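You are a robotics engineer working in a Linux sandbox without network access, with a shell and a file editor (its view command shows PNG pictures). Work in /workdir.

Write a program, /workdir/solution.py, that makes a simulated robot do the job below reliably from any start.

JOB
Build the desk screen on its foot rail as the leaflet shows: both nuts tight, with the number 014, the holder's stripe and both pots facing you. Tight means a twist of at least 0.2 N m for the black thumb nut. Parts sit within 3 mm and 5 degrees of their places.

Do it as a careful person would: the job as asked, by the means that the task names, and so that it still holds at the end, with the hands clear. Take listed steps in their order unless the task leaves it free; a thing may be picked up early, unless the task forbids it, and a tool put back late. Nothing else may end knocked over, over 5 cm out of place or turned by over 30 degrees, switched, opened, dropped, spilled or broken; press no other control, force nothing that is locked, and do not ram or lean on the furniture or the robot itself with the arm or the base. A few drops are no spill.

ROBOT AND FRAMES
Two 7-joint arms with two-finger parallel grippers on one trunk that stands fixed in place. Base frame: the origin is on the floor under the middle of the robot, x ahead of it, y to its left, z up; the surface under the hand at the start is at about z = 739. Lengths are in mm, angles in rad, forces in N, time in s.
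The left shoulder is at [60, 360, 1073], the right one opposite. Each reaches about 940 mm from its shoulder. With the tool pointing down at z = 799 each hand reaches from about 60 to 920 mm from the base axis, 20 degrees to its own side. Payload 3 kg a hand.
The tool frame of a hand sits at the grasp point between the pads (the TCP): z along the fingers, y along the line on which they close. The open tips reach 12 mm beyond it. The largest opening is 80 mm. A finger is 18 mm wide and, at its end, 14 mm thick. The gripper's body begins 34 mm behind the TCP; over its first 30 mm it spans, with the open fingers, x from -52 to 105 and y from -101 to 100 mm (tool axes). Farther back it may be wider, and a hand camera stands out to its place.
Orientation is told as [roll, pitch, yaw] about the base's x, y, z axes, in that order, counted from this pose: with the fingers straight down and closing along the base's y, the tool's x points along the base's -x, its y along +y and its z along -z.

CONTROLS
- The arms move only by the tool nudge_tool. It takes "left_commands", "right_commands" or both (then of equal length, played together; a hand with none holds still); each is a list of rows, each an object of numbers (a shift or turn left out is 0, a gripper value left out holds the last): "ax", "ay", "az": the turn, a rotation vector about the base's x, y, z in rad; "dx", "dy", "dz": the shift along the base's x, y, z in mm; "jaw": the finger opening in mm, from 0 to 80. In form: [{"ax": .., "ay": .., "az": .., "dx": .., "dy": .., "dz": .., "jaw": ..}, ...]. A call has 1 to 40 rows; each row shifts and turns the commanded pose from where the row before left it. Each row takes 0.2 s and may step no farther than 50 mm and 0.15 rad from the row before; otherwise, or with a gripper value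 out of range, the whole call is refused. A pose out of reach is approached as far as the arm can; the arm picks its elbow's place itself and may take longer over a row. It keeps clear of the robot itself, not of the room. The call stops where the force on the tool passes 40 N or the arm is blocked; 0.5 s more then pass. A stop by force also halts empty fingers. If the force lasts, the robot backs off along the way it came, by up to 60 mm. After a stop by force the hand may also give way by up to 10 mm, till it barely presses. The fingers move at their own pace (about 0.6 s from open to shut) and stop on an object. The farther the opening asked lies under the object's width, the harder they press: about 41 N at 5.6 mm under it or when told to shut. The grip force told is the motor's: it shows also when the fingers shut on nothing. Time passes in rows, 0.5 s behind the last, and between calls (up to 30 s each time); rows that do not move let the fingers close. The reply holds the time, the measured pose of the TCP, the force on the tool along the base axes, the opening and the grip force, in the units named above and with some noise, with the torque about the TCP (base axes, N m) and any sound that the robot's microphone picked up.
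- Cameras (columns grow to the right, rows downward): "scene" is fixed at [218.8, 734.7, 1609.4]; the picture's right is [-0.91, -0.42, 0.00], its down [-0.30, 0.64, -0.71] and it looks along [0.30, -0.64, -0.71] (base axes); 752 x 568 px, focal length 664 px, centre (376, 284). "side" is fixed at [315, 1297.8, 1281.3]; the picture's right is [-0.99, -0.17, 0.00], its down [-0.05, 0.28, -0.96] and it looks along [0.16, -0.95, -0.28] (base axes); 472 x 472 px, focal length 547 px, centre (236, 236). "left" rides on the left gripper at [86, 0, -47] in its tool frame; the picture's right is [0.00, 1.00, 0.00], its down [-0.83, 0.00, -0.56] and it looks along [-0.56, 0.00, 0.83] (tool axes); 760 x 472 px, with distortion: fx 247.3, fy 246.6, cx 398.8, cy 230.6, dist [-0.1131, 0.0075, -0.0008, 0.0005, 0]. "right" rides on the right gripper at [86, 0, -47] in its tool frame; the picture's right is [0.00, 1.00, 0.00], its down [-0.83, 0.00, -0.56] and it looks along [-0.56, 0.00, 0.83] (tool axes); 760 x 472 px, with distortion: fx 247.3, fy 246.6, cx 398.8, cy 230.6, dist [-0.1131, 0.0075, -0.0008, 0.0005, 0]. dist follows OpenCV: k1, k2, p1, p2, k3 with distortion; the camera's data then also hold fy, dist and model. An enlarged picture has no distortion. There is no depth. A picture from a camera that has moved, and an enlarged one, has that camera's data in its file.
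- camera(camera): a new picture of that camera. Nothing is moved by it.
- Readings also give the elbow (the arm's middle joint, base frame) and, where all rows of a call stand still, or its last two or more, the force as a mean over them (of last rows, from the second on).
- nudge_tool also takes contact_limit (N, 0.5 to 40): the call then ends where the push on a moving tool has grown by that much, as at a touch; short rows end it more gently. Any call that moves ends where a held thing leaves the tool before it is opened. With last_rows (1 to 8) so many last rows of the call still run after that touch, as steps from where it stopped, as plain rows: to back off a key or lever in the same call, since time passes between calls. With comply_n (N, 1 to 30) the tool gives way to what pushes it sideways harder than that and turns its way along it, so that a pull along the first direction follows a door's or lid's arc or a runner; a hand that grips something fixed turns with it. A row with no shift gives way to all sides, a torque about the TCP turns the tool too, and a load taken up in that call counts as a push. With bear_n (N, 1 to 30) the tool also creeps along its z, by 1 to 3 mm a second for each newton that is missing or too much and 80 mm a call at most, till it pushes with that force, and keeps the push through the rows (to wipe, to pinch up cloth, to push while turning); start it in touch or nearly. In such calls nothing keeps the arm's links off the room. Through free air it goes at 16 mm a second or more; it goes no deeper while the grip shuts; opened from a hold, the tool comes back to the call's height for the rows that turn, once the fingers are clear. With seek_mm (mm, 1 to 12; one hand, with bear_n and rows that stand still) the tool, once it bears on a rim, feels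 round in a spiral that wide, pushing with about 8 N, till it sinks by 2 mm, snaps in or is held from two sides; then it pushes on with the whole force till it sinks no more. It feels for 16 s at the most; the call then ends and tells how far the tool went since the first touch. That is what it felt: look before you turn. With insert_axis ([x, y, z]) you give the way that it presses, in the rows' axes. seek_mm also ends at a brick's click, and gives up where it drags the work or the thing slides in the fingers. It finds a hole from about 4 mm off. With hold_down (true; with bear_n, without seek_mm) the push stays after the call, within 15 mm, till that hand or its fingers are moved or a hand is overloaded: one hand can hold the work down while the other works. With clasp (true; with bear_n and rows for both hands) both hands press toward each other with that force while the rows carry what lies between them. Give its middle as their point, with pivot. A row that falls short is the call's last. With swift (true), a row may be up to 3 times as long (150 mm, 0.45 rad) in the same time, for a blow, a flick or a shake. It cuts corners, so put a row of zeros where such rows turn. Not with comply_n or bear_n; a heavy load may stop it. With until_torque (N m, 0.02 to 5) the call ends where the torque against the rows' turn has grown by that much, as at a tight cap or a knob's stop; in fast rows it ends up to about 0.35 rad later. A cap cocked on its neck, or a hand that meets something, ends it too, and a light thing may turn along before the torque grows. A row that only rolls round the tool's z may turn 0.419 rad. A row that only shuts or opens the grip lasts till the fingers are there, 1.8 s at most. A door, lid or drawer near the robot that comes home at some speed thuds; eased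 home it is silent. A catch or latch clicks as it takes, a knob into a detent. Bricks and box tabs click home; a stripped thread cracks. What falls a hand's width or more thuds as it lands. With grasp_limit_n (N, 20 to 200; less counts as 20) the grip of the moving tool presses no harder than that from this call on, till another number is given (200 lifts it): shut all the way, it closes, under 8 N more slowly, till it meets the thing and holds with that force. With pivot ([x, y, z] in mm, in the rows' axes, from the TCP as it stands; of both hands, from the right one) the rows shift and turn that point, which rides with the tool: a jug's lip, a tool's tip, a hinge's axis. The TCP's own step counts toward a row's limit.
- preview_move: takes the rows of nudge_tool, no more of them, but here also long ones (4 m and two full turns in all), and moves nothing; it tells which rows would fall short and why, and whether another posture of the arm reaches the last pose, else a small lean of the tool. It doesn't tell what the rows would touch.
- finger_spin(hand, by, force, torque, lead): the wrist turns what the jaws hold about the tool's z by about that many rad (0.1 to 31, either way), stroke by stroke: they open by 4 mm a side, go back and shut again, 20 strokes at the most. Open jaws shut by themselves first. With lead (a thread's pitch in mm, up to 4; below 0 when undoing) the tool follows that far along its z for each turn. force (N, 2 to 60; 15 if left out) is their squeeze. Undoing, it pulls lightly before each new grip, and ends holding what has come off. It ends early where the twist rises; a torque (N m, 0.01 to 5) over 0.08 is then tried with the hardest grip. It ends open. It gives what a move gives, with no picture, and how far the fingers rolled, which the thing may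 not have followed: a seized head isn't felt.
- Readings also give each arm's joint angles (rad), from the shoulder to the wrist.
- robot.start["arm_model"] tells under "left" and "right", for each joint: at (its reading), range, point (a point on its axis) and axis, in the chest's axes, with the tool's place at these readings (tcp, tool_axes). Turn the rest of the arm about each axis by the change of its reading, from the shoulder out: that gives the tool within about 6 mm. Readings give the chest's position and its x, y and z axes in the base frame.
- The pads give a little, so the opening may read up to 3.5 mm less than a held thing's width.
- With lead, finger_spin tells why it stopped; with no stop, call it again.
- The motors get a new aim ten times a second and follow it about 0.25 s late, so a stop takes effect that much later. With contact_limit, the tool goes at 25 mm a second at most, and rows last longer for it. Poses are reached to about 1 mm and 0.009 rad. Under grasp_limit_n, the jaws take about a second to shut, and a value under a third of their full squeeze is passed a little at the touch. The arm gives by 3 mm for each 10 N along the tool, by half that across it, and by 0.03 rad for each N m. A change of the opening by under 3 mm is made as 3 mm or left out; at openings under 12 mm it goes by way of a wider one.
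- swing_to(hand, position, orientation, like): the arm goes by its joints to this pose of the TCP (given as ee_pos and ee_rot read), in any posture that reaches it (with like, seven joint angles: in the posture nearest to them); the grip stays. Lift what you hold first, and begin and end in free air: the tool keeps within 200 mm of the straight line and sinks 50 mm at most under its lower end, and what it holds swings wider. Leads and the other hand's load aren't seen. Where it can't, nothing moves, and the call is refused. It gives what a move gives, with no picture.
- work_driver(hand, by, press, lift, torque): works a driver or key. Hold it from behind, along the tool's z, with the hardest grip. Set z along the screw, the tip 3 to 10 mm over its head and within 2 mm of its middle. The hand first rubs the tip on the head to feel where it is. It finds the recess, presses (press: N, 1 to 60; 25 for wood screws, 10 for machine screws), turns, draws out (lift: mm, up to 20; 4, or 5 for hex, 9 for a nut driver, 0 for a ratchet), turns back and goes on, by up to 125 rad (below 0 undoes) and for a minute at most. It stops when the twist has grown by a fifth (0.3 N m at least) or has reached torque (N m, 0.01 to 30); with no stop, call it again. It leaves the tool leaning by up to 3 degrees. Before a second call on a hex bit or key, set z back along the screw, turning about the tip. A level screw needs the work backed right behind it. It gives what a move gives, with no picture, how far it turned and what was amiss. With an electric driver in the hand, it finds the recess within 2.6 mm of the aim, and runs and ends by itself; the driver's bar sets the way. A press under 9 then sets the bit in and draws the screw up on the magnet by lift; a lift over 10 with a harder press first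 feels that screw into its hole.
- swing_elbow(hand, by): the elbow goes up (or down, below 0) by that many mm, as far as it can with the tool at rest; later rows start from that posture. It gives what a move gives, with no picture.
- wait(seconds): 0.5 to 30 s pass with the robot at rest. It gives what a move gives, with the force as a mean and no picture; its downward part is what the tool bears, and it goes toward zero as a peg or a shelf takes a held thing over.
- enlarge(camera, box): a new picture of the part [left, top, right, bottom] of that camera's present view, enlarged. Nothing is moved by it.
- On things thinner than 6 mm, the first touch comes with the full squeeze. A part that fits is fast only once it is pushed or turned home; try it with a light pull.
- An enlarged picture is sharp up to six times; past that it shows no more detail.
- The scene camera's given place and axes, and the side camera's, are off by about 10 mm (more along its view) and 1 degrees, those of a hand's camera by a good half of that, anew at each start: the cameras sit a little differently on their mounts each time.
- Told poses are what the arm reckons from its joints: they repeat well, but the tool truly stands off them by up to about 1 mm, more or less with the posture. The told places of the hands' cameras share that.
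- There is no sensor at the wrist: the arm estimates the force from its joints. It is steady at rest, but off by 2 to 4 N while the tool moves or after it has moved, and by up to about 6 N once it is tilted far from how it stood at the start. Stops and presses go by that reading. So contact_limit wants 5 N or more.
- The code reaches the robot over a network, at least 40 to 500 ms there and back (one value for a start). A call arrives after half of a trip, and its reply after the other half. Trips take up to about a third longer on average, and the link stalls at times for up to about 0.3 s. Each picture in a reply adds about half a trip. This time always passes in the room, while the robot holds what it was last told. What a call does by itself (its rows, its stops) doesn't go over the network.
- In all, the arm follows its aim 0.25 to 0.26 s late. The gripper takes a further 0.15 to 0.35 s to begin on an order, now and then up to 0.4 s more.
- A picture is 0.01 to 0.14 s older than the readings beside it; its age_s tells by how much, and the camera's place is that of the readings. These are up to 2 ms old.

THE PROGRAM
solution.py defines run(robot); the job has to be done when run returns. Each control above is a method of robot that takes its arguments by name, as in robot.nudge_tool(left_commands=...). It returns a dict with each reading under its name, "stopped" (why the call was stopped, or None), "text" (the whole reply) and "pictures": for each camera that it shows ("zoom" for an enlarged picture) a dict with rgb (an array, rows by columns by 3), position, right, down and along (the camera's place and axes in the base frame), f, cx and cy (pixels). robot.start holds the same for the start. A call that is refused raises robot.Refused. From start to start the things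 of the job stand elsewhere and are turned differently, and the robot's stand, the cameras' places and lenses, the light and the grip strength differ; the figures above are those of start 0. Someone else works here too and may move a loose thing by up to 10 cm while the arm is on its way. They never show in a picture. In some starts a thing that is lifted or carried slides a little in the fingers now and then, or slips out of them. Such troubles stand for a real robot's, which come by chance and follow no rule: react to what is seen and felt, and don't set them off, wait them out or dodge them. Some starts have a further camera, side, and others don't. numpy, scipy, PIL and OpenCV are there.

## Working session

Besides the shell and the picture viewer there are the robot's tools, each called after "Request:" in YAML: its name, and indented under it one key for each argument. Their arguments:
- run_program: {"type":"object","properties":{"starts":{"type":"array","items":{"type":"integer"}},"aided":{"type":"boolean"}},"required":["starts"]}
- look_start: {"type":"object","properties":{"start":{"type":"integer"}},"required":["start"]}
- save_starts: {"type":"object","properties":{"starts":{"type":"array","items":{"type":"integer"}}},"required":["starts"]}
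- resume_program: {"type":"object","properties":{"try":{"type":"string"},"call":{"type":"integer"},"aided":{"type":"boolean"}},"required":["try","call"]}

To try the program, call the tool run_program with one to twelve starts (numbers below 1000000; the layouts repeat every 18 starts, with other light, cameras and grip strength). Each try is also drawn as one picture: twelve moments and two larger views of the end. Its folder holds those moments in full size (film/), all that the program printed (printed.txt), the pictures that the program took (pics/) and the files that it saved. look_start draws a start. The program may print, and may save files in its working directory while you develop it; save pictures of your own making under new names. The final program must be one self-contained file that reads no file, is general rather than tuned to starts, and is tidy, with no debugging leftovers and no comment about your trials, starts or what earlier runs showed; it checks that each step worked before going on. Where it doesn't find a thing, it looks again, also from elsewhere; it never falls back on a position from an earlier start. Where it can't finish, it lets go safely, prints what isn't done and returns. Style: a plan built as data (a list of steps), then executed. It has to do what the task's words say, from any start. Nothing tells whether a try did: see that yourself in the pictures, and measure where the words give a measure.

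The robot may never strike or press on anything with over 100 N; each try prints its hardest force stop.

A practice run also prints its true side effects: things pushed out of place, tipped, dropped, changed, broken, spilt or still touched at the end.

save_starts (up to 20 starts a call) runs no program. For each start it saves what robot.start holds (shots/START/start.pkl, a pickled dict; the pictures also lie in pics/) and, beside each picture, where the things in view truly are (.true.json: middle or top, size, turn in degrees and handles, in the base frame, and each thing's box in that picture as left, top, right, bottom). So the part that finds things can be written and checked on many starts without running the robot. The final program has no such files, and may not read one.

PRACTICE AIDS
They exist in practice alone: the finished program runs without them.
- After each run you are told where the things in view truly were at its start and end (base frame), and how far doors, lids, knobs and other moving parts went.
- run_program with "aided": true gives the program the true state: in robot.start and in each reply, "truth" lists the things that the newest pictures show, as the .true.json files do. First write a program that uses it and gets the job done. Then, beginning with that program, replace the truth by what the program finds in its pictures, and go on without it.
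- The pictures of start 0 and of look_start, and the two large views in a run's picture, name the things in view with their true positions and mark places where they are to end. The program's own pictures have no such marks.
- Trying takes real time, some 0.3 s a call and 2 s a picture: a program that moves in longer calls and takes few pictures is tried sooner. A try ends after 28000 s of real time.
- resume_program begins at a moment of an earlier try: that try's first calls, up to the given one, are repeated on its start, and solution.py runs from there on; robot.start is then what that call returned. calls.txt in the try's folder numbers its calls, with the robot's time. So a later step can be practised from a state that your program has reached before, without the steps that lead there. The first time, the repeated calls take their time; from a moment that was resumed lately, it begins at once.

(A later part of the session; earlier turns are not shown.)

```bash
cd /workdir/dev; cat src/00_head.py src/10_geometry.py src/20_shape.py src/25_parts.py
```

```text
"""Builds the desk screen on its foot rail as the leaflet shows."""
import itertools
from dataclasses import dataclass
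from functools import cached_property

import cv2
import numpy as np
from scipy import ndimage
from scipy.spatial.transform import Rotation
# ---------------------------------------------------------------- poses and boxes

X, Y, Z = np.eye(3)


def unit(v):
    v = np.asarray(v, float)
    return v / (np.linalg.norm(v, axis=-1, keepdims=True) + 1e-12)


def pose(p=(0, 0, 0), R=None):
    """A 4 x 4 pose from a place and a rotation matrix."""
    T = np.eye(4)
    T[:3, 3] = p
    if R is not None:
        T[:3, :3] = R
    return T


def turn(rotvec):
    return cv2.Rodrigues(np.asarray(rotvec, float))[0]


def rotvec(R):
    return Rotation.from_matrix(R).as_rotvec()


def inverse(T):
    return pose(-T[:3, :3].T @ T[:3, 3], T[:3, :3].T)


def apply(T, points):
    return np.asarray(points, float) @ T[:3, :3].T + T[:3, 3]


def shifted(T, step):
    """The pose moved by a step in base axes."""
    return pose(step) @ T


def twisted(T, about, by):
    """The pose turned by a rotation vector (base axes) round a point."""
    return pose(about, turn(by)) @ pose(-np.asarray(about, float)) @ T


def frame(z, y):
    """The rotation with that z axis and its y axis as near as can be to y."""
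    z = unit(z)
    x = unit(np.cross(y, z))
    return np.column_stack([x, np.cross(z, x), z])


def between(A, B, share):
    w = rotvec(B[:3, :3] @ A[:3, :3].T)
    return pose(A[:3, 3] + share * (B[:3, 3] - A[:3, 3]), turn(share * w) @ A[:3, :3])


def apart(A, B):
    """Distance and angle between two poses."""
    cosine = (np.trace(A[:3, :3].T @ B[:3, :3]) - 1) / 2
    return np.linalg.norm(A[:3, 3] - B[:3, 3]), np.arccos(np.clip(cosine, -1, 1))


class Boxes:
    """Oriented boxes: middles (n, 3), axes as columns (n, 3, 3) and half sizes (n, 3)."""

    def __init__(self, middle=(), axes=(), half=()):
        self.middle = np.reshape(middle, (-1, 3)).astype(float)
        self.axes = np.reshape(axes, (-1, 3, 3)).astype(float)
        self.half = np.reshape(half, (-1, 3)).astype(float)

    @staticmethod
    def spanning(corners):
        """Upright boxes from pairs of opposite corners."""
        corners = np.reshape(corners, (-1, 2, 3))
        return Boxes(corners.mean(1), [np.eye(3)] * len(corners), np.ptp(corners, axis=1) / 2)

    @staticmethod
    def join(many):
        many = list(many) + [Boxes()]
        return Boxes(*(np.concatenate([getattr(b, key) for b in many]) for key in ("middle", "axes", "half")))

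    def __len__(self):
        return len(self.middle)

    def __getitem__(self, which):
        return Boxes(self.middle[which], self.axes[which], self.half[which])

    def at(self, T):
        return Boxes(apply(T, self.middle), T[:3, :3] @ self.axes, self.half)

    def grown(self, by):
        return Boxes(self.middle, self.axes, np.maximum(self.half + by, 0.01))

    def corners(self):
        signs = np.array(list(itertools.product((-1, 1), repeat=3)))
        return self.middle[:, None] + np.einsum("bij,bkj->bki", self.axes, signs * self.half[:, None])

    def contain(self, points):
        """For each point and box, whether the point is inside."""
        local = np.einsum("pbi,bij->pbj", points[:, None] - self.middle, self.axes)
        return (np.abs(local) <= self.half).all(-1)

    def crossing(self, eye, points):
        """Where the rays from the eye (0) to the points (1) enter and leave each box."""
        start, half = np.einsum("bi,bij->jb", eye - self.middle, self.axes)[:, None], self.half.T[:, None]
        way = (points - eye) @ self.axes.transpose(2, 1, 0) + 1e-9
        a, b = (-half - start) / way, (half - start) / way
        return np.minimum(a, b).max(0), np.maximum(a, b).min(0)

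    def hide(self, eye, points):
        """Which points are hidden from the eye."""
        if not len(self) or not len(points):
            return np.zeros(len(points), bool)
        enter, leave = self.crossing(eye, points)
        return ((enter < leave) & (enter < 1) & (leave > 0)).any(1)

    def gaps(self, other, far=60.0):
        """For each box the gap to the nearest of the other boxes, by separating axes (at most far)."""
        result = np.full(len(self), far)
        if not len(self) or not len(other):
            return result
        offset = self.middle[:, None] - other.middle
        outside = np.abs(np.einsum("abi,bij->abj", offset, other.axes)) - other.half
        rough = np.linalg.norm(np.maximum(outside, 0), axis=-1) - np.linalg.norm(self.half, axis=1)[:, None]
        i, j = np.nonzero(rough < far)
        A, B = self.axes[i].transpose(0, 2, 1), other.axes[j].transpose(0, 2, 1)
        mixed = np.cross(A[:, :, None], B[:, None]).reshape(-1, 9, 3)
        tests = unit(np.concatenate([A, B, mixed], 1))
        gap = np.abs(tests @ offset[i, j][:, :, None])[..., 0]
        gap -= (np.abs(tests @ self.axes[i]) * self.half[i][:, None]).sum(-1)
        gap -= (np.abs(tests @ other.axes[j]) * other.half[j][:, None]).sum(-1)
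        gap[np.linalg.norm(tests, axis=-1) < 0.5] = -1e9
        np.minimum.at(result, i, gap.max(1, initial=-1e9))
        return result
# ---------------------------------------------------------------- shapes

COLOURS = GREY, WOOD, BLACK, BLUE, GREEN, ORANGE = range(6)  # white counts as grey


class Shape:
    """A solid of blocks and rods less some cuts, with samples of its edges and of its coloured faces.

    An edge sample is a row: point, direction, the normals of its two faces, the radius of its rounding.
    A face sample is a row: point, normal, colour, the weight it has in a match.
    """

    STEP = 1.25

    def __init__(self, size, blocks=(), cuts=(), rods=(), marks=()):
        """blocks: (corner, corner, rounding, colour); cuts: (corner, corner); rods along z: (x, y, z0, z1,
        radius, colour); marks on a face: (outline, normal, colour). All lengths are multiplied by size."""
        blocks = [(*size * np.array(b[:2], float), *b[2:]) for b in blocks]
        cuts = size * np.array(cuts, float)
        rods = [(*size * np.array(rod[:5], float), rod[5]) for rod in rods]
        marks = [(size * outline, normal, colour) for outline, normal, colour in marks]
        spans = [b[:2] for b in blocks] + [((x - r, y - r, z0), (x + r, y + r, z1)) for x, y, z0, z1, r, _ in rods]
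        self.boxes = Boxes.spanning(spans)
        self.cuts = Boxes.spanning(cuts)
        self.opaque = self.boxes.grown(-0.5)
        self.opaque.half[len(blocks):, :2] *= 0.72
        self.hull = Boxes.spanning([self.boxes.corners().min((0, 1)), self.boxes.corners().max((0, 1))])
        self.middle = self.boxes.middle[0]
        edges = [self._box_edges(box, b[2]) for box, b in zip(self.boxes, blocks)]
        edges += [self._box_edges(box, 0.0) for box in self.cuts]
        edges += [self._rod_edges(*rod[:5]) for rod in rods]
        edges += [self.line(a, b, n, n) for outline, n, _ in marks for a, b in zip(outline, np.roll(outline, 1, 0))]
        self.edges = np.concatenate(edges)
        colours = [b[3] for b in blocks] + [rod[5] for rod in rods]
        faces = [self._box_faces(box, colour, marks) for box, colour in zip(self.opaque.grown(0.5), colours)]
        faces += [[np.r_[np.mean(outline, 0), normal, colour, 4]] for outline, normal, colour in marks]
        self.faces = np.concatenate(faces)

    @classmethod
    def line(cls, a, b, n1, n2, radius=0.0, trim=0.0):
        a, b = np.asarray(a, float), np.asarray(b, float)
        length = np.linalg.norm(b - a)
        count = max(1, round((length - 2 * trim) / cls.STEP))
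        share = (trim + (np.arange(count) + 0.5) / count * (length - 2 * trim)) / length
        return np.c_[a + share[:, None] * (b - a), np.tile(np.r_[unit(b - a), n1, n2, radius], (count, 1))]

    def filled(self, points):
        return self.boxes.contain(points).any(1) & ~self.cuts.contain(points).any(1)

    def _box_edges(self, box, rounding):
        """The stretches of a box's edges that are edges of the whole solid."""
        middle, half, rows = box.middle[0], box.half[0], []
        radii = np.broadcast_to(rounding, 3)
        for k, a, b in itertools.product(range(3), (-1, 1), (-1, 1)):
            along, u, v = np.roll(np.eye(3), -k, 0)
            at = middle + (a * u + b * v) * half
            samples = self.line(at - along * half, at + along * half, a * u, b * v, radii[k], radii.max())
            ways = np.array([u + v, u - v, -u + v, -u - v])
            full = np.array([self.filled(samples[:, :3] + 0.2 * way) for way in ways]).T
            convex, concave = full.sum(1) == 1, full.sum(1) == 3
            out = np.where(convex[:, None], -ways[full.argmax(1)], ways[full.argmin(1)])
            samples[:, 6:9], samples[:, 9:12] = out * u, out * v
            samples[concave, 12] = 0
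            rows.append(samples[convex | concave])
        return np.concatenate(rows)

    def _rod_edges(self, x, y, z0, z1, radius):
        rows = [self.line((x + a * radius, y + b * radius, z0), (x + a * radius, y + b * radius, z1),
                          a * X, b * Y, -radius, 1.0) for a in (-1, 1) for b in (-1, 1)]
        angles = np.linspace(0, 2 * np.pi, max(16, round(2 * np.pi * radius / self.STEP)), endpoint=False)
        for z, end in ((z0, -Z), (z1, Z)):
            for out in np.c_[np.cos(angles), np.sin(angles), 0 * angles]:
                rows.append([np.r_[(x, y, z) + radius * out, np.cross(Z, out), out, end, 0.0]])
        return np.concatenate(rows)

    def _box_faces(self, box, colour, marks):
        middle, half, rows = box.middle[0], box.half[0], []
        counts = np.clip(np.round(half / 7), 1, 14).astype(int)
        for k, side in itertools.product(range(3), (-1, 1)):
            grid = [[side] if i == k else ((np.arange(n) + 0.5) / n * 2 - 1) for i, n in enumerate(counts)]
            points = middle + np.array(list(itertools.product(*grid))) * half
            normal = side * np.eye(3)[k]
            bare = ~self.cuts.grown(1.5).contain(points).any(1) & ~self.filled(points + 2 * half.min() * normal)
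            for outline, _, _ in marks:
                bare &= ~Boxes.spanning([np.min(outline, 0), np.max(outline, 0)]).grown(1.5).contain(points)[:, 0]
            rows += [np.r_[p, normal, colour, 1 if colour != BLACK else 2] for p in points[bare]]
        return np.reshape(rows, (-1, 8))

    def hides(self, eye, points):
        """Which points (in the shape's frame) it hides from the eye; its cuts let the sight through."""
        enter, leave = self.opaque.crossing(eye, points)
        leave = np.minimum(leave, 1)
        blocked = (enter < leave) & (leave > 0)
        if len(self.cuts):
            opens, closes = self.cuts.grown(0.6).crossing(eye, points)
            blocked &= ~((opens[:, None] <= enter[..., None]) & (closes[:, None] >= leave[..., None])).any(-1)
        return blocked.any(1)

    def outline(self, eye, edges):
        """Where the edge samples show from the eye, how blurred they are, and which of them can be seen."""
        point, along, n1, n2, radius = edges[:, :3], edges[:, 3:6], edges[:, 6:9], edges[:, 9:12], edges[:, 12:]
        round_rod, radius = radius[:, 0] < 0, np.abs(radius)
        axis = point - radius * (n1 + n2)
        sight = unit(eye - axis)
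        f1, f2 = (sight * n1).sum(1), (sight * n2).sum(1)
        rim = (f1 > 0) != (f2 > 0)
        out = unit(np.cross(along, sight))
        out *= np.sign((out * (n1 + n2)).sum(1))[:, None]
        shown = axis + radius * np.where(rim[:, None], out, unit(n1 + n2))
        seen = (rim | ((f1 > 0) & (f2 > 0) & ~round_rod)) & (np.abs((sight * along).sum(1)) < 0.97)
        seen &= rim | (radius[:, 0] < 2)
        seen[seen] = ~self.hides(eye, shown[seen])
        return shown, np.where(rim, 0.0, 0.6 * radius[:, 0]), seen


class Wire:
    """Bare lines that are always in sight."""

    def __init__(self, lines):
        self.edges = np.concatenate([Shape.line(a, b, X, X, trim=0.5) for a, b in lines])
        self.middle = np.zeros(3)

    @staticmethod
    def outline(eye, edges):
        return edges[:, :3], np.zeros(len(edges)), np.ones(len(edges), bool)
# ---------------------------------------------------------------- the parts, in mm at the usual size
# A part's x runs along the screen to the robot's right, its y away from the robot, its z up from its underside.

RAIL_TOP, SPIGOT_X, SPIGOT_TOP = 15.6, 205.5, 56.0
POST_TOP, STUD_TOP, PANEL_TOP, POCKET_RAIL_TOP, TOP_RAIL_TOP = 222.3, 248.0, 95.2, 30.0, 14.0
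POCKET_X, POCKET_TOP, PEG_X, PEG_LENGTH, HOLDER_TOP, SLOT_FLOOR = 100.2, 22.1, 40.0, 11.0, 16.0, 3.5
TILES = {"tile 0": (-40.1, 17.8), "tile 1": (-1.1, 12.8), "tile 4": (40.0, 19.8)}  # the slot's x, half the width
POTS = {"caddy": (-POCKET_X, 38.0, ORANGE), "cup": (POCKET_X, 75.0, GREEN)}
SIDES = (-1, 1)
STANDS = ("post board", "tile stand", "holder rest")
LONG = ("panel", "top rail", "pocket rail", "post")
FACES = (Z, Y, -Y, -Z, X, -X)
RESTS = {"post": (Z, X, Y), "panel": (Z, Y), "pocket rail": (Z, -Z, -Y), "top rail": (Z, Y), "nut": (Z, X),
         "post board": (Z,), "tile stand": (Z,), "holder rest": (Z, Y)}  # what can be up, if not any of the faces


def ring(x, z, radius):
    angles = np.linspace(0, 2 * np.pi, 12, endpoint=False)
    return np.c_[x + radius * np.cos(angles), radius * np.sin(angles), np.full(12, z)]


def shape_of(kind, size):
    """The shape of a kind of part, for a kit of that relative size."""
    def pot(top, colour):
        return dict(blocks=[((-28, -22, 0), (28, 22, top), (1, 1, 4.7), colour),
                            ((-10, 22, top - 4), (10, 30, top), 0, colour),
                            ((-10, 27.1, top - 20), (10, 30, top - 4), 0, colour)],
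                    cuts=[((-25.3, -19.3, 3), (25.3, 19.3, top))])

    stripe = np.array([(-55.3, -11.9, 4.2), (55.3, -11.9, 4.2), (55.3, -11.9, 9.7), (-55.3, -11.9, 9.7)])
    plans = {
        "foot rail": dict(blocks=[((-223.6, -16.1, 0), (223.6, 16.1, RAIL_TOP), 1.6, GREY)]
                          + [((k * SPIGOT_X - 5.85, -5.85, RAIL_TOP), (k * SPIGOT_X + 5.85, 5.85, SPIGOT_TOP), 1.5, BLACK)
                             for k in SIDES]
                          + [((k * 223.6, -11.9, 0), (k * 245.5, 11.9, 2.5), 0, GREY) for k in SIDES]),
        "post": dict(blocks=[((-16, -12, 0), (16, 12, POST_TOP), 1, GREY)],
                     cuts=[((k * 9.1, -6.4, 0), (k * 16, 6.4, POST_TOP)) for k in SIDES],
                     rods=[(0, 0, POST_TOP, STUD_TOP, 2.8, GREY)]),
        "panel": dict(blocks=[((-195.6, -6.05, 0), (195.6, 6.05, PANEL_TOP), 1, WOOD)]),
        "pocket rail": dict(blocks=[((-195.6, -6, 0), (195.6, 6, POCKET_RAIL_TOP), 1.1, GREY)]
                            + [((k * POCKET_X - 13.4, -17.1, 1), (k * POCKET_X + 13.4, -6, POCKET_TOP), 0.5, BLACK)
                               for k in SIDES],
                            cuts=[((k * POCKET_X - 10.4, -14, 4), (k * POCKET_X + 10.4, -9, POCKET_TOP)) for k in SIDES]),
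        "top rail": dict(blocks=[((-223.5, -13.1, 0), (223.5, 13.1, TOP_RAIL_TOP), 0, GREY)],
                         marks=[(ring(k * x, TOP_RAIL_TOP, r), Z, BLACK) for k in SIDES
                                for x, r in ((SPIGOT_X, 3.9), (PEG_X, 4.3))]),
        "nut": dict(rods=[(0, 0, 3, 16, 13.5, BLACK)], marks=[(ring(0, 16, 3.35), Z, BLACK)]),
        "holder": dict(blocks=[((-65.8, -11.9, 0), (65.8, 11.9, HOLDER_TOP), 1.3, BLUE)],
                       cuts=[((x - half - 0.55, -3.5 / size, SLOT_FLOOR), (x + half + 0.55, 3.5 / size, HOLDER_TOP))
                             for x, half in TILES.values()],
                       rods=[(k * PEG_X, 0, -PEG_LENGTH, 0, 3.0, BLUE) for k in SIDES], marks=[(stripe, -Y, GREY)]),
        **{name: dict(blocks=[((-half, -3 / size, 0), (half, 3 / size, 52), 0.7, BLUE)])
           for name, (_, half) in TILES.items()},
        **{name: pot(top, colour) for name, (_, top, colour) in POTS.items()},
        "post board": dict(blocks=[((-70, -35, 0), (70, 35, 12), 1, WOOD)]
                           + [((k * 35 - 5.5, -5.5, 12), (k * 35 + 5.5, 5.5, 30), 1, WOOD) for k in SIDES]),
        "tile stand": dict(blocks=[((-95, -18, 0), (95, 18, 15), 1, WOOD)]),
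        "holder rest": dict(blocks=[((-70, -20, 0), (70, 20, 16), 1, WOOD)]),
    }
    return Shape(size, **plans[kind])


@dataclass(eq=False)
class Part:
    name: str
    kind: str
    shape: Shape
    pose: np.ndarray = None
    fixed: bool = False  # built into the screen

    @property
    def boxes(self):
        return self.shape.boxes.at(self.pose)

    @property
    def opaque(self):
        return self.shape.opaque.at(self.pose)

    @property
    def middle(self):
        return apply(self.pose, self.shape.middle)


def lowest(shape, T):
    return shape.boxes.at(T).corners()[..., 2].min()


def resting(shape, up, yaw, place, level):
    """The pose of a shape that lies on a level surface, with that axis up and its middle over the place."""
    T = pose((*place[:2], 0), turn(yaw * Z) @ frame(up, np.roll(up, -1)).T) @ pose(-shape.middle)
    return shifted(T, (level - lowest(shape, T)) * Z)


def levelled(shape, T, most):
    """The pose with its most upright axis set upright, if that moves no part of the shape by more than most."""
    axis = T[:3, np.abs(T[2, :3]).argmax()]
    level = twisted(T, apply(T, shape.middle), np.cross(axis * np.sign(axis[2]), Z))
    corners = shape.hull.corners()[0]
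    return level if np.abs(apply(level, corners) - apply(T, corners)).max() < most else None


def on_table(shape, T, table, most=2.5):
    """The pose set flat on the table, if it nearly is so."""
    level = levelled(shape, T, most)
    if level is not None and abs(lowest(shape, level) - table) < most:
        return shifted(level, (table - lowest(shape, level)) * Z)


def leeway_about(T, axis, across, along, about, tip):
    """Leeway in a pose's own axes, from that across, along and about an axis of the base frame, and tipping it."""
    share = (axis @ T[:3, :3]) ** 2
    return np.r_[share / along ** 2 + (1 - share) / across ** 2, share / about ** 2 + (1 - share) / tip ** 2] ** -0.5
```

```bash
cd /workdir/dev; cat src/30_fit.py src/35_survey.py
```

```text
# ---------------------------------------------------------------- pictures and edge fitting

class View:
    """An undistorted picture with the pose of its camera (columns: right, down, along) in the base frame."""

    def __init__(self, picture, camera, tool=None, screens=None, hand=0):
        self.rgb = np.ascontiguousarray(picture["rgb"])
        self.smooth = cv2.GaussianBlur(self.rgb.astype(np.float32), (0, 0), 0.8)
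        self.f, self.centre = picture["f"], np.array([picture["cx"], picture["cy"]]) - 0.5
        self.size = np.array(self.rgb.shape[1::-1])
        self.camera, self.tool, self.hand = camera, tool, hand
        self.screens = Boxes() if screens is None else screens

    @property
    def eye(self):
        return self.camera[:3, 3]

    def project(self, points):
        """Pixels and depths of points in the base frame."""
        local = (points - self.eye) @ self.camera[:3, :3]
        depth = local[..., 2]
        return self.f * local[..., :2] / np.maximum(depth, 1)[..., None] + self.centre, depth

    def rays(self, pixels):
        local = (pixels - self.centre) / self.f
        return unit(np.concatenate([local, np.ones_like(local[..., :1])], -1) @ self.camera[:3, :3].T)

    def shows(self, pixels, depth, margin=2):
        u, v, (width, height) = pixels[..., 0], pixels[..., 1], self.size - 1 - margin
        return (depth > 20) & (u > margin) & (u < width) & (v > margin) & (v < height)


class EdgeSearch:
    """The steps in a picture that lie across a shape's edges, out to some reach (mm) on both sides."""

    SPAN = 12

    def __init__(self, shape, T, view, reach, others):
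        eye = apply(inverse(T), view.eye)
        pixels, depth = view.project(apply(T, shape.edges[:, :3]))
        inside = np.nonzero(view.shows(pixels, depth))[0]
        stride = max(1, round(3 * np.median(depth[inside]) / view.f), len(inside) // 900) if len(inside) else 1
        edges = shape.edges[inside[::stride]]
        points, blur, seen = shape.outline(eye, edges)
        points = apply(T, points)
        seen[seen] = ~Boxes.join([others, view.screens]).hide(view.eye, points[seen])
        self.points, self.blur = points[seen], blur[seen]
        along = edges[seen, 3:6] @ T[:3, :3].T
        self.across = unit(np.cross(along, self.points - view.eye))
        pixels, _ = view.project(self.points)
        tangent = unit(view.project(self.points + 0.1 * along)[0] - pixels)
        normal = tangent[:, ::-1] * (1, -1)
        gain = ((view.project(self.points + 0.1 * self.across)[0] - pixels) * normal).sum(1) / 0.1
        self.pixel = 1 / np.abs(gain)
        self.offset = self.strength = np.zeros((0, 1))
        if len(pixels):
            self._find_steps(view, pixels, tangent, normal * np.sign(gain)[:, None], reach)

    def _find_steps(self, view, pixels, tangent, normal, reach):
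        pitch = np.maximum(0.7, reach / self.pixel / (self.SPAN - 2))[:, None]
        places = np.arange(-self.SPAN, self.SPAN + 1) * pitch
        grid = pixels[:, None] + places[..., None] * normal[:, None]
        profile = sum(cv2.remap(view.smooth, (grid + k * tangent[:, None]).astype(np.float32), None,
                                cv2.INTER_LINEAR, borderMode=cv2.BORDER_REPLICATE) for k in (-2.4, -0.8, 0.8, 2.4)) / 4
        light = (profile[:, 2:] + profile[:, :-2]).mean(-1) / 2
        step = np.linalg.norm(profile[:, 2:] - profile[:, :-2], axis=-1) / (light + 25)
        before, here, after = step[:, :-2], step[:, 1:-1], step[:, 2:]
        peak = (here >= before) & (here > after)
        fine = np.where(peak, 0.5 * (after - before) / (2 * here - before - after + 1e-9), 0)
        self.offset = (places[:, 2:-2] + fine * pitch) * self.pixel[:, None]
        self.strength = np.where(peak, here ** 2 / (here ** 2 + 0.045 ** 2) * (0.6 + 0.4 * np.minimum(here / 0.3, 1)), 0)


def merged(searches):
    """One search with the samples of all."""
    for key in ("points", "across", "blur", "pixel", "offset", "strength"):
        setattr(searches[0], key, np.concatenate([getattr(search, key) for search in searches]))
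    return searches[0]


def edge_targets(search, moved, spread):
    """For samples moved by that much: how far they should go on, how surely, and how well they match."""
    variance = spread ** 2 + search.blur ** 2 + (0.6 * search.pixel) ** 2
    miss = search.offset - moved[:, None]
    like = search.strength * np.exp(-0.5 * miss ** 2 / variance[:, None])
    match = like.sum(1)
    return (like * miss).sum(1) / (match + 1e-9), match / (match + 0.12) / variance, np.minimum(match, 1)


@dataclass
class Fit:
    pose: np.ndarray
    support: float = 0.0      # the share of the edges in sight that the pictures show
    samples: int = 0
    doubt: np.ndarray = None  # covariance of the shift and the turn, in the shape's own axes


def fit_pose(shape, T, views, reach, leeway=None, others=None, start=None):
    """Lays a shape's edges on those in the pictures, from the pose start (or T) on.

    leeway: how far it may shift (mm) and turn (rad) from T along and about its own axes.
    """
    leeway = np.array([30, 30, 30, 0.3, 0.3, 0.3] if leeway is None else leeway, float)
    stiffness = np.diag(1 / leeway ** 2)
    now, others = (T if start is None else start), (Boxes() if others is None else others)
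    for last in (False, False, False, True):
        searches = [EdgeSearch(shape, now, view, reach, others) for view in views]
        searches = [s for s in searches if len(s.points)]
        if not searches:
            return Fit(now, doubt=np.diag(leeway ** 2))
        found = merged(searches)
        across = found.across @ now[:3, :3]
        slope = np.c_[across, np.cross(apply(inverse(now), found.points) - shape.middle, across)]
        gone = inverse(T) @ now
        gone = np.r_[apply(gone, shape.middle) - shape.middle, rotvec(gone[:3, :3])]
        change = np.zeros(6)
        for spread in np.geomspace(reach / 2, max(0.15, reach / 6), 10):
            miss, weight, match = edge_targets(found, slope @ change, spread)
            normal = (slope.T * weight) @ slope / 8 + stiffness
            change += np.linalg.solve(normal, slope.T @ (weight * miss) / 8 - stiffness @ (gone + change))
        now = now @ pose(shape.middle + change[:3], turn(change[3:])) @ pose(-shape.middle)
        if not last:
            reach = max(0.9, reach / 2.2, min(reach, np.abs(slope @ change).max()))
    match = edge_targets(found, slope @ change, 0.3)[2]
    return Fit(now, float(match.mean()), len(match), np.linalg.inv(normal))


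def adjust(views, parts, size):
    """Fits parts that lie flat on the table, the table's height, the kit's size and the tilt of each hand's camera
    to the views all at once. Moves the parts and the views; gives the size."""
    leeway = np.r_[10, 0.02, [0.003] * 6, [5, 5, 0.05] * len(parts)]
    gone = np.zeros(len(leeway))
    for reach in (5, 4, 3, 2):
        searches, slopes = [], []
        for k, part in enumerate(parts):
            others = Boxes.join(other.opaque for other in parts if other is not part)
            for view in views:
                search = EdgeSearch(part.shape, part.pose, view, reach, others)
                if len(search.points):
                    across, lever = search.across, search.points - (*part.middle[:2], lowest(part.shape, part.pose))
                    slope = np.zeros((len(across), len(leeway)))
                    slope[:, :2] = np.c_[across[:, 2], (across * lever).sum(1)]
                    slope[:, 2 + 3 * view.hand:][:, :3] = np.cross(across, search.points - view.tool[:3, 3]) @ view.tool[:3, :3]
                    slope[:, 8 + 3 * k:][:, :3] = np.c_[across[:, :2], np.cross(lever, across)[:, 2]]
                    searches.append(search)
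                    slopes.append(slope)
        found, slope, change = merged(searches), np.concatenate(slopes), np.zeros(len(leeway))
        for spread in np.geomspace(reach / 2, reach / 6, 8):
            miss, weight, _ = edge_targets(found, slope @ change, spread)
            change += np.linalg.solve((slope.T * weight) @ slope / 8 + np.diag(leeway ** -2),
                                      slope.T @ (weight * miss) / 8 - (gone + change) / leeway ** 2)
        gone, size = gone + change, size * (1 + change[1])
        for part, (x, y, yaw) in zip(parts, change[8:].reshape(-1, 3)):
            T, level = pose(part.middle + (x, y, 0), turn(yaw * Z) @ part.pose[:3, :3]), lowest(part.shape, part.pose)
            part.shape = shape_of(part.kind, size)
            T = T @ pose(-part.shape.middle)
            part.pose = shifted(T, (level + change[0] - lowest(part.shape, T)) * Z)
        for view in views:
            view.camera = view.tool @ pose(R=turn(change[2 + 3 * view.hand:][:3])) @ inverse(view.tool) @ view.camera
    return size
# ---------------------------------------------------------------- finding things on the table

AREA = np.array([(200.0, -720.0), (1060.0, 720.0)])  # the corners of what the hands can reach
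CELL = 3.0


def transformed(poses, rows, points=True):
    """Each of the points (or directions) under each of the poses."""
    result = rows @ poses[:, :3, :3].transpose(0, 2, 1)
    return result + poses[:, None, :3, 3] if points else result


def thinned(rows, most):
    return rows[np.linspace(0, len(rows) - 1, min(most, len(rows))).astype(int)]


class Survey:
    """Views of the table from many places, with the colour and the edges that each shows."""

    BINS = 8

    def __init__(self, views, table):
        self.views, self.table = views, table
        self.tones = [self._tones(view) for view in views]
        self.labels = [self._labels(tones) for tones in self.tones]
        self.ridges = [self._ridges(view) for view in views]
        self.segments = [self._segments(view) for view in views]
        self.open = [np.ones(labels.shape, bool) for labels in self.labels]
        self.clouds = {}

    def cover(self, boxes, colours=COLOURS):
        """Takes the pixels that show a known thing of those colours out of further searches."""
        for view, labels, still_open in zip(self.views, self.labels, self.open):
            shade = np.zeros(labels.shape, np.uint8)
            for pixels in view.project(boxes.grown(2).corners())[0]:
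                cv2.fillConvexPoly(shade, cv2.convexHull(np.clip(pixels, -5000, 5000).round().astype(np.int32)), 1)
            still_open &= (shade == 0) | ((labels > WOOD) & ~np.isin(labels, colours))
        self.clouds = {}
        vars(self).pop("lines", None)

    def _tones(self, view):
        """The picture's log colours against those of the table top."""
        grid = np.mgrid[450:800:10, -500:400:10, self.table:self.table + 1].reshape(3, -1).T
        pixels, depth = view.project(grid)
        u, v = pixels[view.shows(pixels, depth)].astype(int).T
        tones = np.log(view.smooth + 4)
        return tones - np.median(tones[v, u] if len(u) > 50 else tones.reshape(-1, 3), axis=0)

    @staticmethod
    def _labels(tones):
        red, green, blue = np.moveaxis(tones, -1, 0)
        light = tones.max(-1)
        around = cv2.morphologyEx(np.minimum(light, 0.3), cv2.MORPH_CLOSE, np.ones((45, 45), np.uint8))
        tests = [(red - green < -0.33) & (blue < green), red - green > 0.42, (blue - green > 0.25) & (blue - red > 0.3),
                 (light - around < -0.55) & (light < -0.55) & (blue - red > -0.3), blue - red < -0.2]
        return np.select(tests, [GREEN, ORANGE, BLUE, BLACK, WOOD], GREY).astype(np.uint8)

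    @staticmethod
    def _segments(view):
        grey = np.clip(70 * np.log(view.smooth[..., 2] + 12) - 150, 0, 255).astype(np.uint8)
        found = cv2.createLineSegmentDetector(quant=0.6).detect(grey)[0]
        return np.reshape([] if found is None else found, (-1, 2, 2))

    def _ridges(self, view):
        """For each of some directions, a blurred map of the edges that run that way."""
        du, dv = (cv2.Sobel(view.smooth, -1, *order, scale=0.175) for order in ((1, 0), (0, 1)))
        double = (dv * dv - du * du).sum(-1) - 2j * (du * dv).sum(-1)
        step = np.sqrt(np.abs(double)) / (view.smooth.mean(-1) + 25)
        strength = np.clip((step - cv2.blur(step, (7, 7)) * 0.8) / 0.05, 0, 1)
        angle = np.angle(double)
        maps = [strength * (np.cos(angle - 2 * np.pi * k / self.BINS) > 0.82) for k in range(self.BINS)]
        maps = [cv2.dilate((255 * m).astype(np.uint8), np.ones((3, 3), np.uint8)) for m in maps]
        return np.array([cv2.GaussianBlur(m, (0, 0), 1.1) for m in maps])

    def _locate(self, k, points):
        """The points' pixel numbers in view k, which of them are open to its sight, and their rays' slopes."""
        view = self.views[k]
        R, (width, height) = view.camera[:3, :3].T, view.size
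        x, y, z = (R @ points.reshape(-1, 3).T - (R @ view.eye)[:, None]).astype(np.float32).reshape(3, *points.shape[:-1])
        x, y = x / np.maximum(z, 1), y / np.maximum(z, 1)
        u, v = ((float(view.f) * slope + float(centre + 0.5)).astype(np.int32) for slope, centre in zip((x, y), view.centre))
        inside = (z > 20) & (u > 2) & (u < width - 2) & (v > 2) & (v < height - 2)
        index = (v * width + u) * inside
        return index, inside & self.open[k].take(index), x, y

    def _label_at(self, k, points):
        index, inside, _, _ = self._locate(k, points)
        return self.labels[k].take(index), inside

    def _ridge_at(self, k, points, along):
        """How plainly view k shows edges at the points that run that way, and which points it takes in."""
        index, inside, x, y = self._locate(k, points)
        a, b, c = (self.views[k].camera[:3, :3].T @ along.reshape(-1, 3).T).astype(np.float32).reshape(3, *along.shape[:-1])
        way = np.rint(np.arctan2(b - c * y, a - c * x) * (self.BINS / np.pi)).astype(np.int32) % self.BINS
        return self.ridges[k].take(way * self.labels[k].size + index) * inside / np.float32(255), inside

    @cached_property
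    def lines(self):
        """The upright, the level and the sloping edges in space (n, 2 ends, 3) that several views bear out."""
        ends = []
        for view, found, still_open in zip(self.views, self.segments, self.open):
            u, v = np.clip(found.mean(1), 0, view.size - 1).astype(int).T
            length = np.linalg.norm(found[:, 0] - found[:, 1], axis=1) * still_open[v, u]
            ends.append(view.rays(found[np.argsort(-length)[:min(160, (length > 30).sum())]]))
        lines, sources = [], []
        for (m, a, rays), (n, b, other) in itertools.combinations(zip(itertools.count(0, 160), self.views, ends), 2):
            planes = unit(np.cross(other[:, 0], other[:, 1]))
            depth = planes @ (b.eye - a.eye) / (rays @ planes.T + 1e-9)
            points = a.eye + depth.transpose(0, 2, 1)[..., None] * rays[:, None]
            good = ((points > (*AREA[0], self.table - 15)) & (points < (*AREA[1], self.table + 300))).all((2, 3))
            i, j = np.nonzero(good & (np.abs(unit(np.cross(rays[:, 0], rays[:, 1])) @ planes.T) < 0.985))
            span = other[j, 1] - other[j, 0]
            share = ((unit(points[i, j] - b.eye) - other[j, :1]) * span[:, None]).sum(-1) / (span ** 2).sum(1)[:, None]
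            overlap = np.ptp(np.clip(share, 0, 1), axis=1) > 0.4 * np.maximum(1, np.ptp(share, axis=1))
            lines.append(points[i, j][overlap])
            sources.append(np.c_[m + i, n + j][overlap])
        lines, sources = np.concatenate(lines), np.concatenate(sources)
        steep = np.abs(unit(lines[:, 1] - lines[:, 0])[:, 2])
        upright, level = steep > 0.99, (steep < 0.25) & (lines[..., 2].max(1) < self.table + 125)
        level &= np.linalg.norm(lines[:, 1] - lines[:, 0], axis=1) > 65
        lines[upright] = lines[upright].mean(1, keepdims=True) * (1, 1, 0) + np.outer((0, POST_TOP), Z) + self.table * Z
        return [self._borne_out(lines[which], sources[which], most)
                for which, most in ((upright, 40), (level, 300), (abs(steep - 0.85) < 0.1, 80))]

    def _borne_out(self, lines, sources, most):
        """The best of the lines, no two alike and only a few from each segment in a picture."""
        span = lines[:, 1:] - lines[:, :1]
        points = lines[:, :1] + np.linspace(0.06, 0.94, 10)[:, None] * span
        shown, inside = np.mean([self._ridge_at(k, points, unit(span)) for k in range(len(self.views))], -1).transpose(1, 0, 2)
        order = np.argsort(-(shown ** 2).sum(0) / (inside.sum(0) + 2) * np.linalg.norm(span[:, 0], axis=1) ** 0.3)
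        lines, sources, kept, uses = lines[order], sources[order], [], np.zeros(160 * len(self.views))
        while len(lines) and len(kept) < most:
            kept.append(lines[0])
            length, way = np.linalg.norm(lines[0, 1] - lines[0, 0]), unit(lines[0, 1] - lines[0, 0])
            offset = lines - lines[0].mean(0)
            alike = (np.linalg.norm(np.cross(offset, way), axis=-1) < 6).all(1) & (np.abs(offset.mean(1) @ way) < length / 2)
            uses[sources[alike]] += 1
            rest = ~alike & (uses[sources] < 3).all(1)
            lines, sources = lines[rest], sources[rest]
        return np.reshape(kept, (-1, 2, 3))

    def plan(self, images, height):
        """Each view's image as it falls on the level plane at that height over the table, in cells."""
        count, flat = ((AREA[1] - AREA[0]) / CELL).astype(int), []
        for view, image in zip(self.views, images):
            lens = np.array([(view.f, 0, view.centre[0]), (0, view.f, view.centre[1]), (0, 0, 1)])
            cells = np.column_stack([CELL * Y, CELL * X, (*AREA[0], self.table + height) - view.eye])
            flat.append(cv2.warpPerspective(image, lens @ view.camera[:3, :3].T @ cells, count[::-1],
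                                            flags=cv2.INTER_NEAREST | cv2.WARP_INVERSE_MAP))
        return np.array(flat)

    def cloud(self, colour):
        """The points over the table that have that colour in most views, and the number of each one's clump."""
        if colour not in self.clouds:
            marks = [((labels == colour).astype(np.uint8) + 1) * shown for labels, shown in zip(self.labels, self.open)]
            heights, layers = np.arange(4, 80, CELL), []
            for height in heights:
                flat = self.plan(marks, height)
                layers.append((flat == 2).sum(0) >= 0.55 * (flat > 0).sum(0) + 0.8)
            clumps = ndimage.label(np.stack(layers, -1), np.ones((3, 3, 3)))[0]
            index = np.argwhere(clumps)
            self.clouds[colour] = index * CELL + (*AREA[0], self.table + heights[0]), clumps[tuple(index.T)]
        return self.clouds[colour]

    def clumps(self, colour):
        points, numbers = self.cloud(colour)
        return [points[numbers == k] for k in np.nonzero(np.bincount(numbers) > 8)[0]]

    def likeness(self, shape, poses):
        """A quick score of many poses of a shape, by the edges and the colours that face the cameras."""
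        edges, faces = shape.edges[shape.edges[:, 12] >= 0], thinned(shape.faces, 40)
        lengthwise = np.abs(edges[:, 3 + shape.boxes.half[0].argmax()]) > 0.9
        edges = np.concatenate([thinned(edges[lengthwise], 36), thinned(edges[~lengthwise], 30)])
        points, along = transformed(poses, edges[:, :3]), transformed(poses, edges[:, 3:6], False)
        spots, sums = transformed(poses, faces[:, :3]), np.zeros((4, len(poses)))
        for k, view in enumerate(self.views):
            eye = np.einsum("hi,hij->hj", view.eye - poses[:, :3, 3], poses[:, :3, :3])

            def facing(rows, first):
                return eye @ rows[:, first:first + 3].T > (rows[:, :3] * rows[:, first:first + 3]).sum(1)
            ridge, inside = self._ridge_at(k, points, along)
            inside &= facing(edges, 6) | facing(edges, 9)
            label, shown = self._label_at(k, spots)
            weight = (shown & facing(faces, 3)) * faces[:, 7]
            sums += (ridge * inside).sum(1), inside.sum(1), ((label == faces[:, 6]) * weight).sum(1), weight.sum(1)
        return sums[0] / (sums[1] + 60) * sums[2] / (sums[3] + 10) * np.where(poses[:, 2, 2] > 0.8, 1, 0.88)

    def colour_match(self, shape, T, others):
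        """The share of the shape's faces in sight that have their colour, as a mean over its colours."""
        points, normals = apply(T, shape.faces[:, :3]), shape.faces[:, 3:6] @ T[:3, :3].T
        colours, sums = shape.faces[:, 6].astype(int), np.zeros((2, len(COLOURS)))
        for k, view in enumerate(self.views):
            label, seen = self._label_at(k, points)
            slant = (unit(view.eye - points) * normals).sum(1)
            seen &= slant > 0.15
            seen[seen] = ~(shape.hides(apply(inverse(T), view.eye), shape.faces[seen, :3]) | others.hide(view.eye, points[seen]))
            np.add.at(sums.T, colours, np.c_[label == colours, np.ones(len(label))] * (seen * slant)[:, None])
        weight = sums[1] / (sums[1] + 2)
        return (sums[0] / (sums[1] + 1e-6)) @ weight / (weight.sum() + 1e-6)
```

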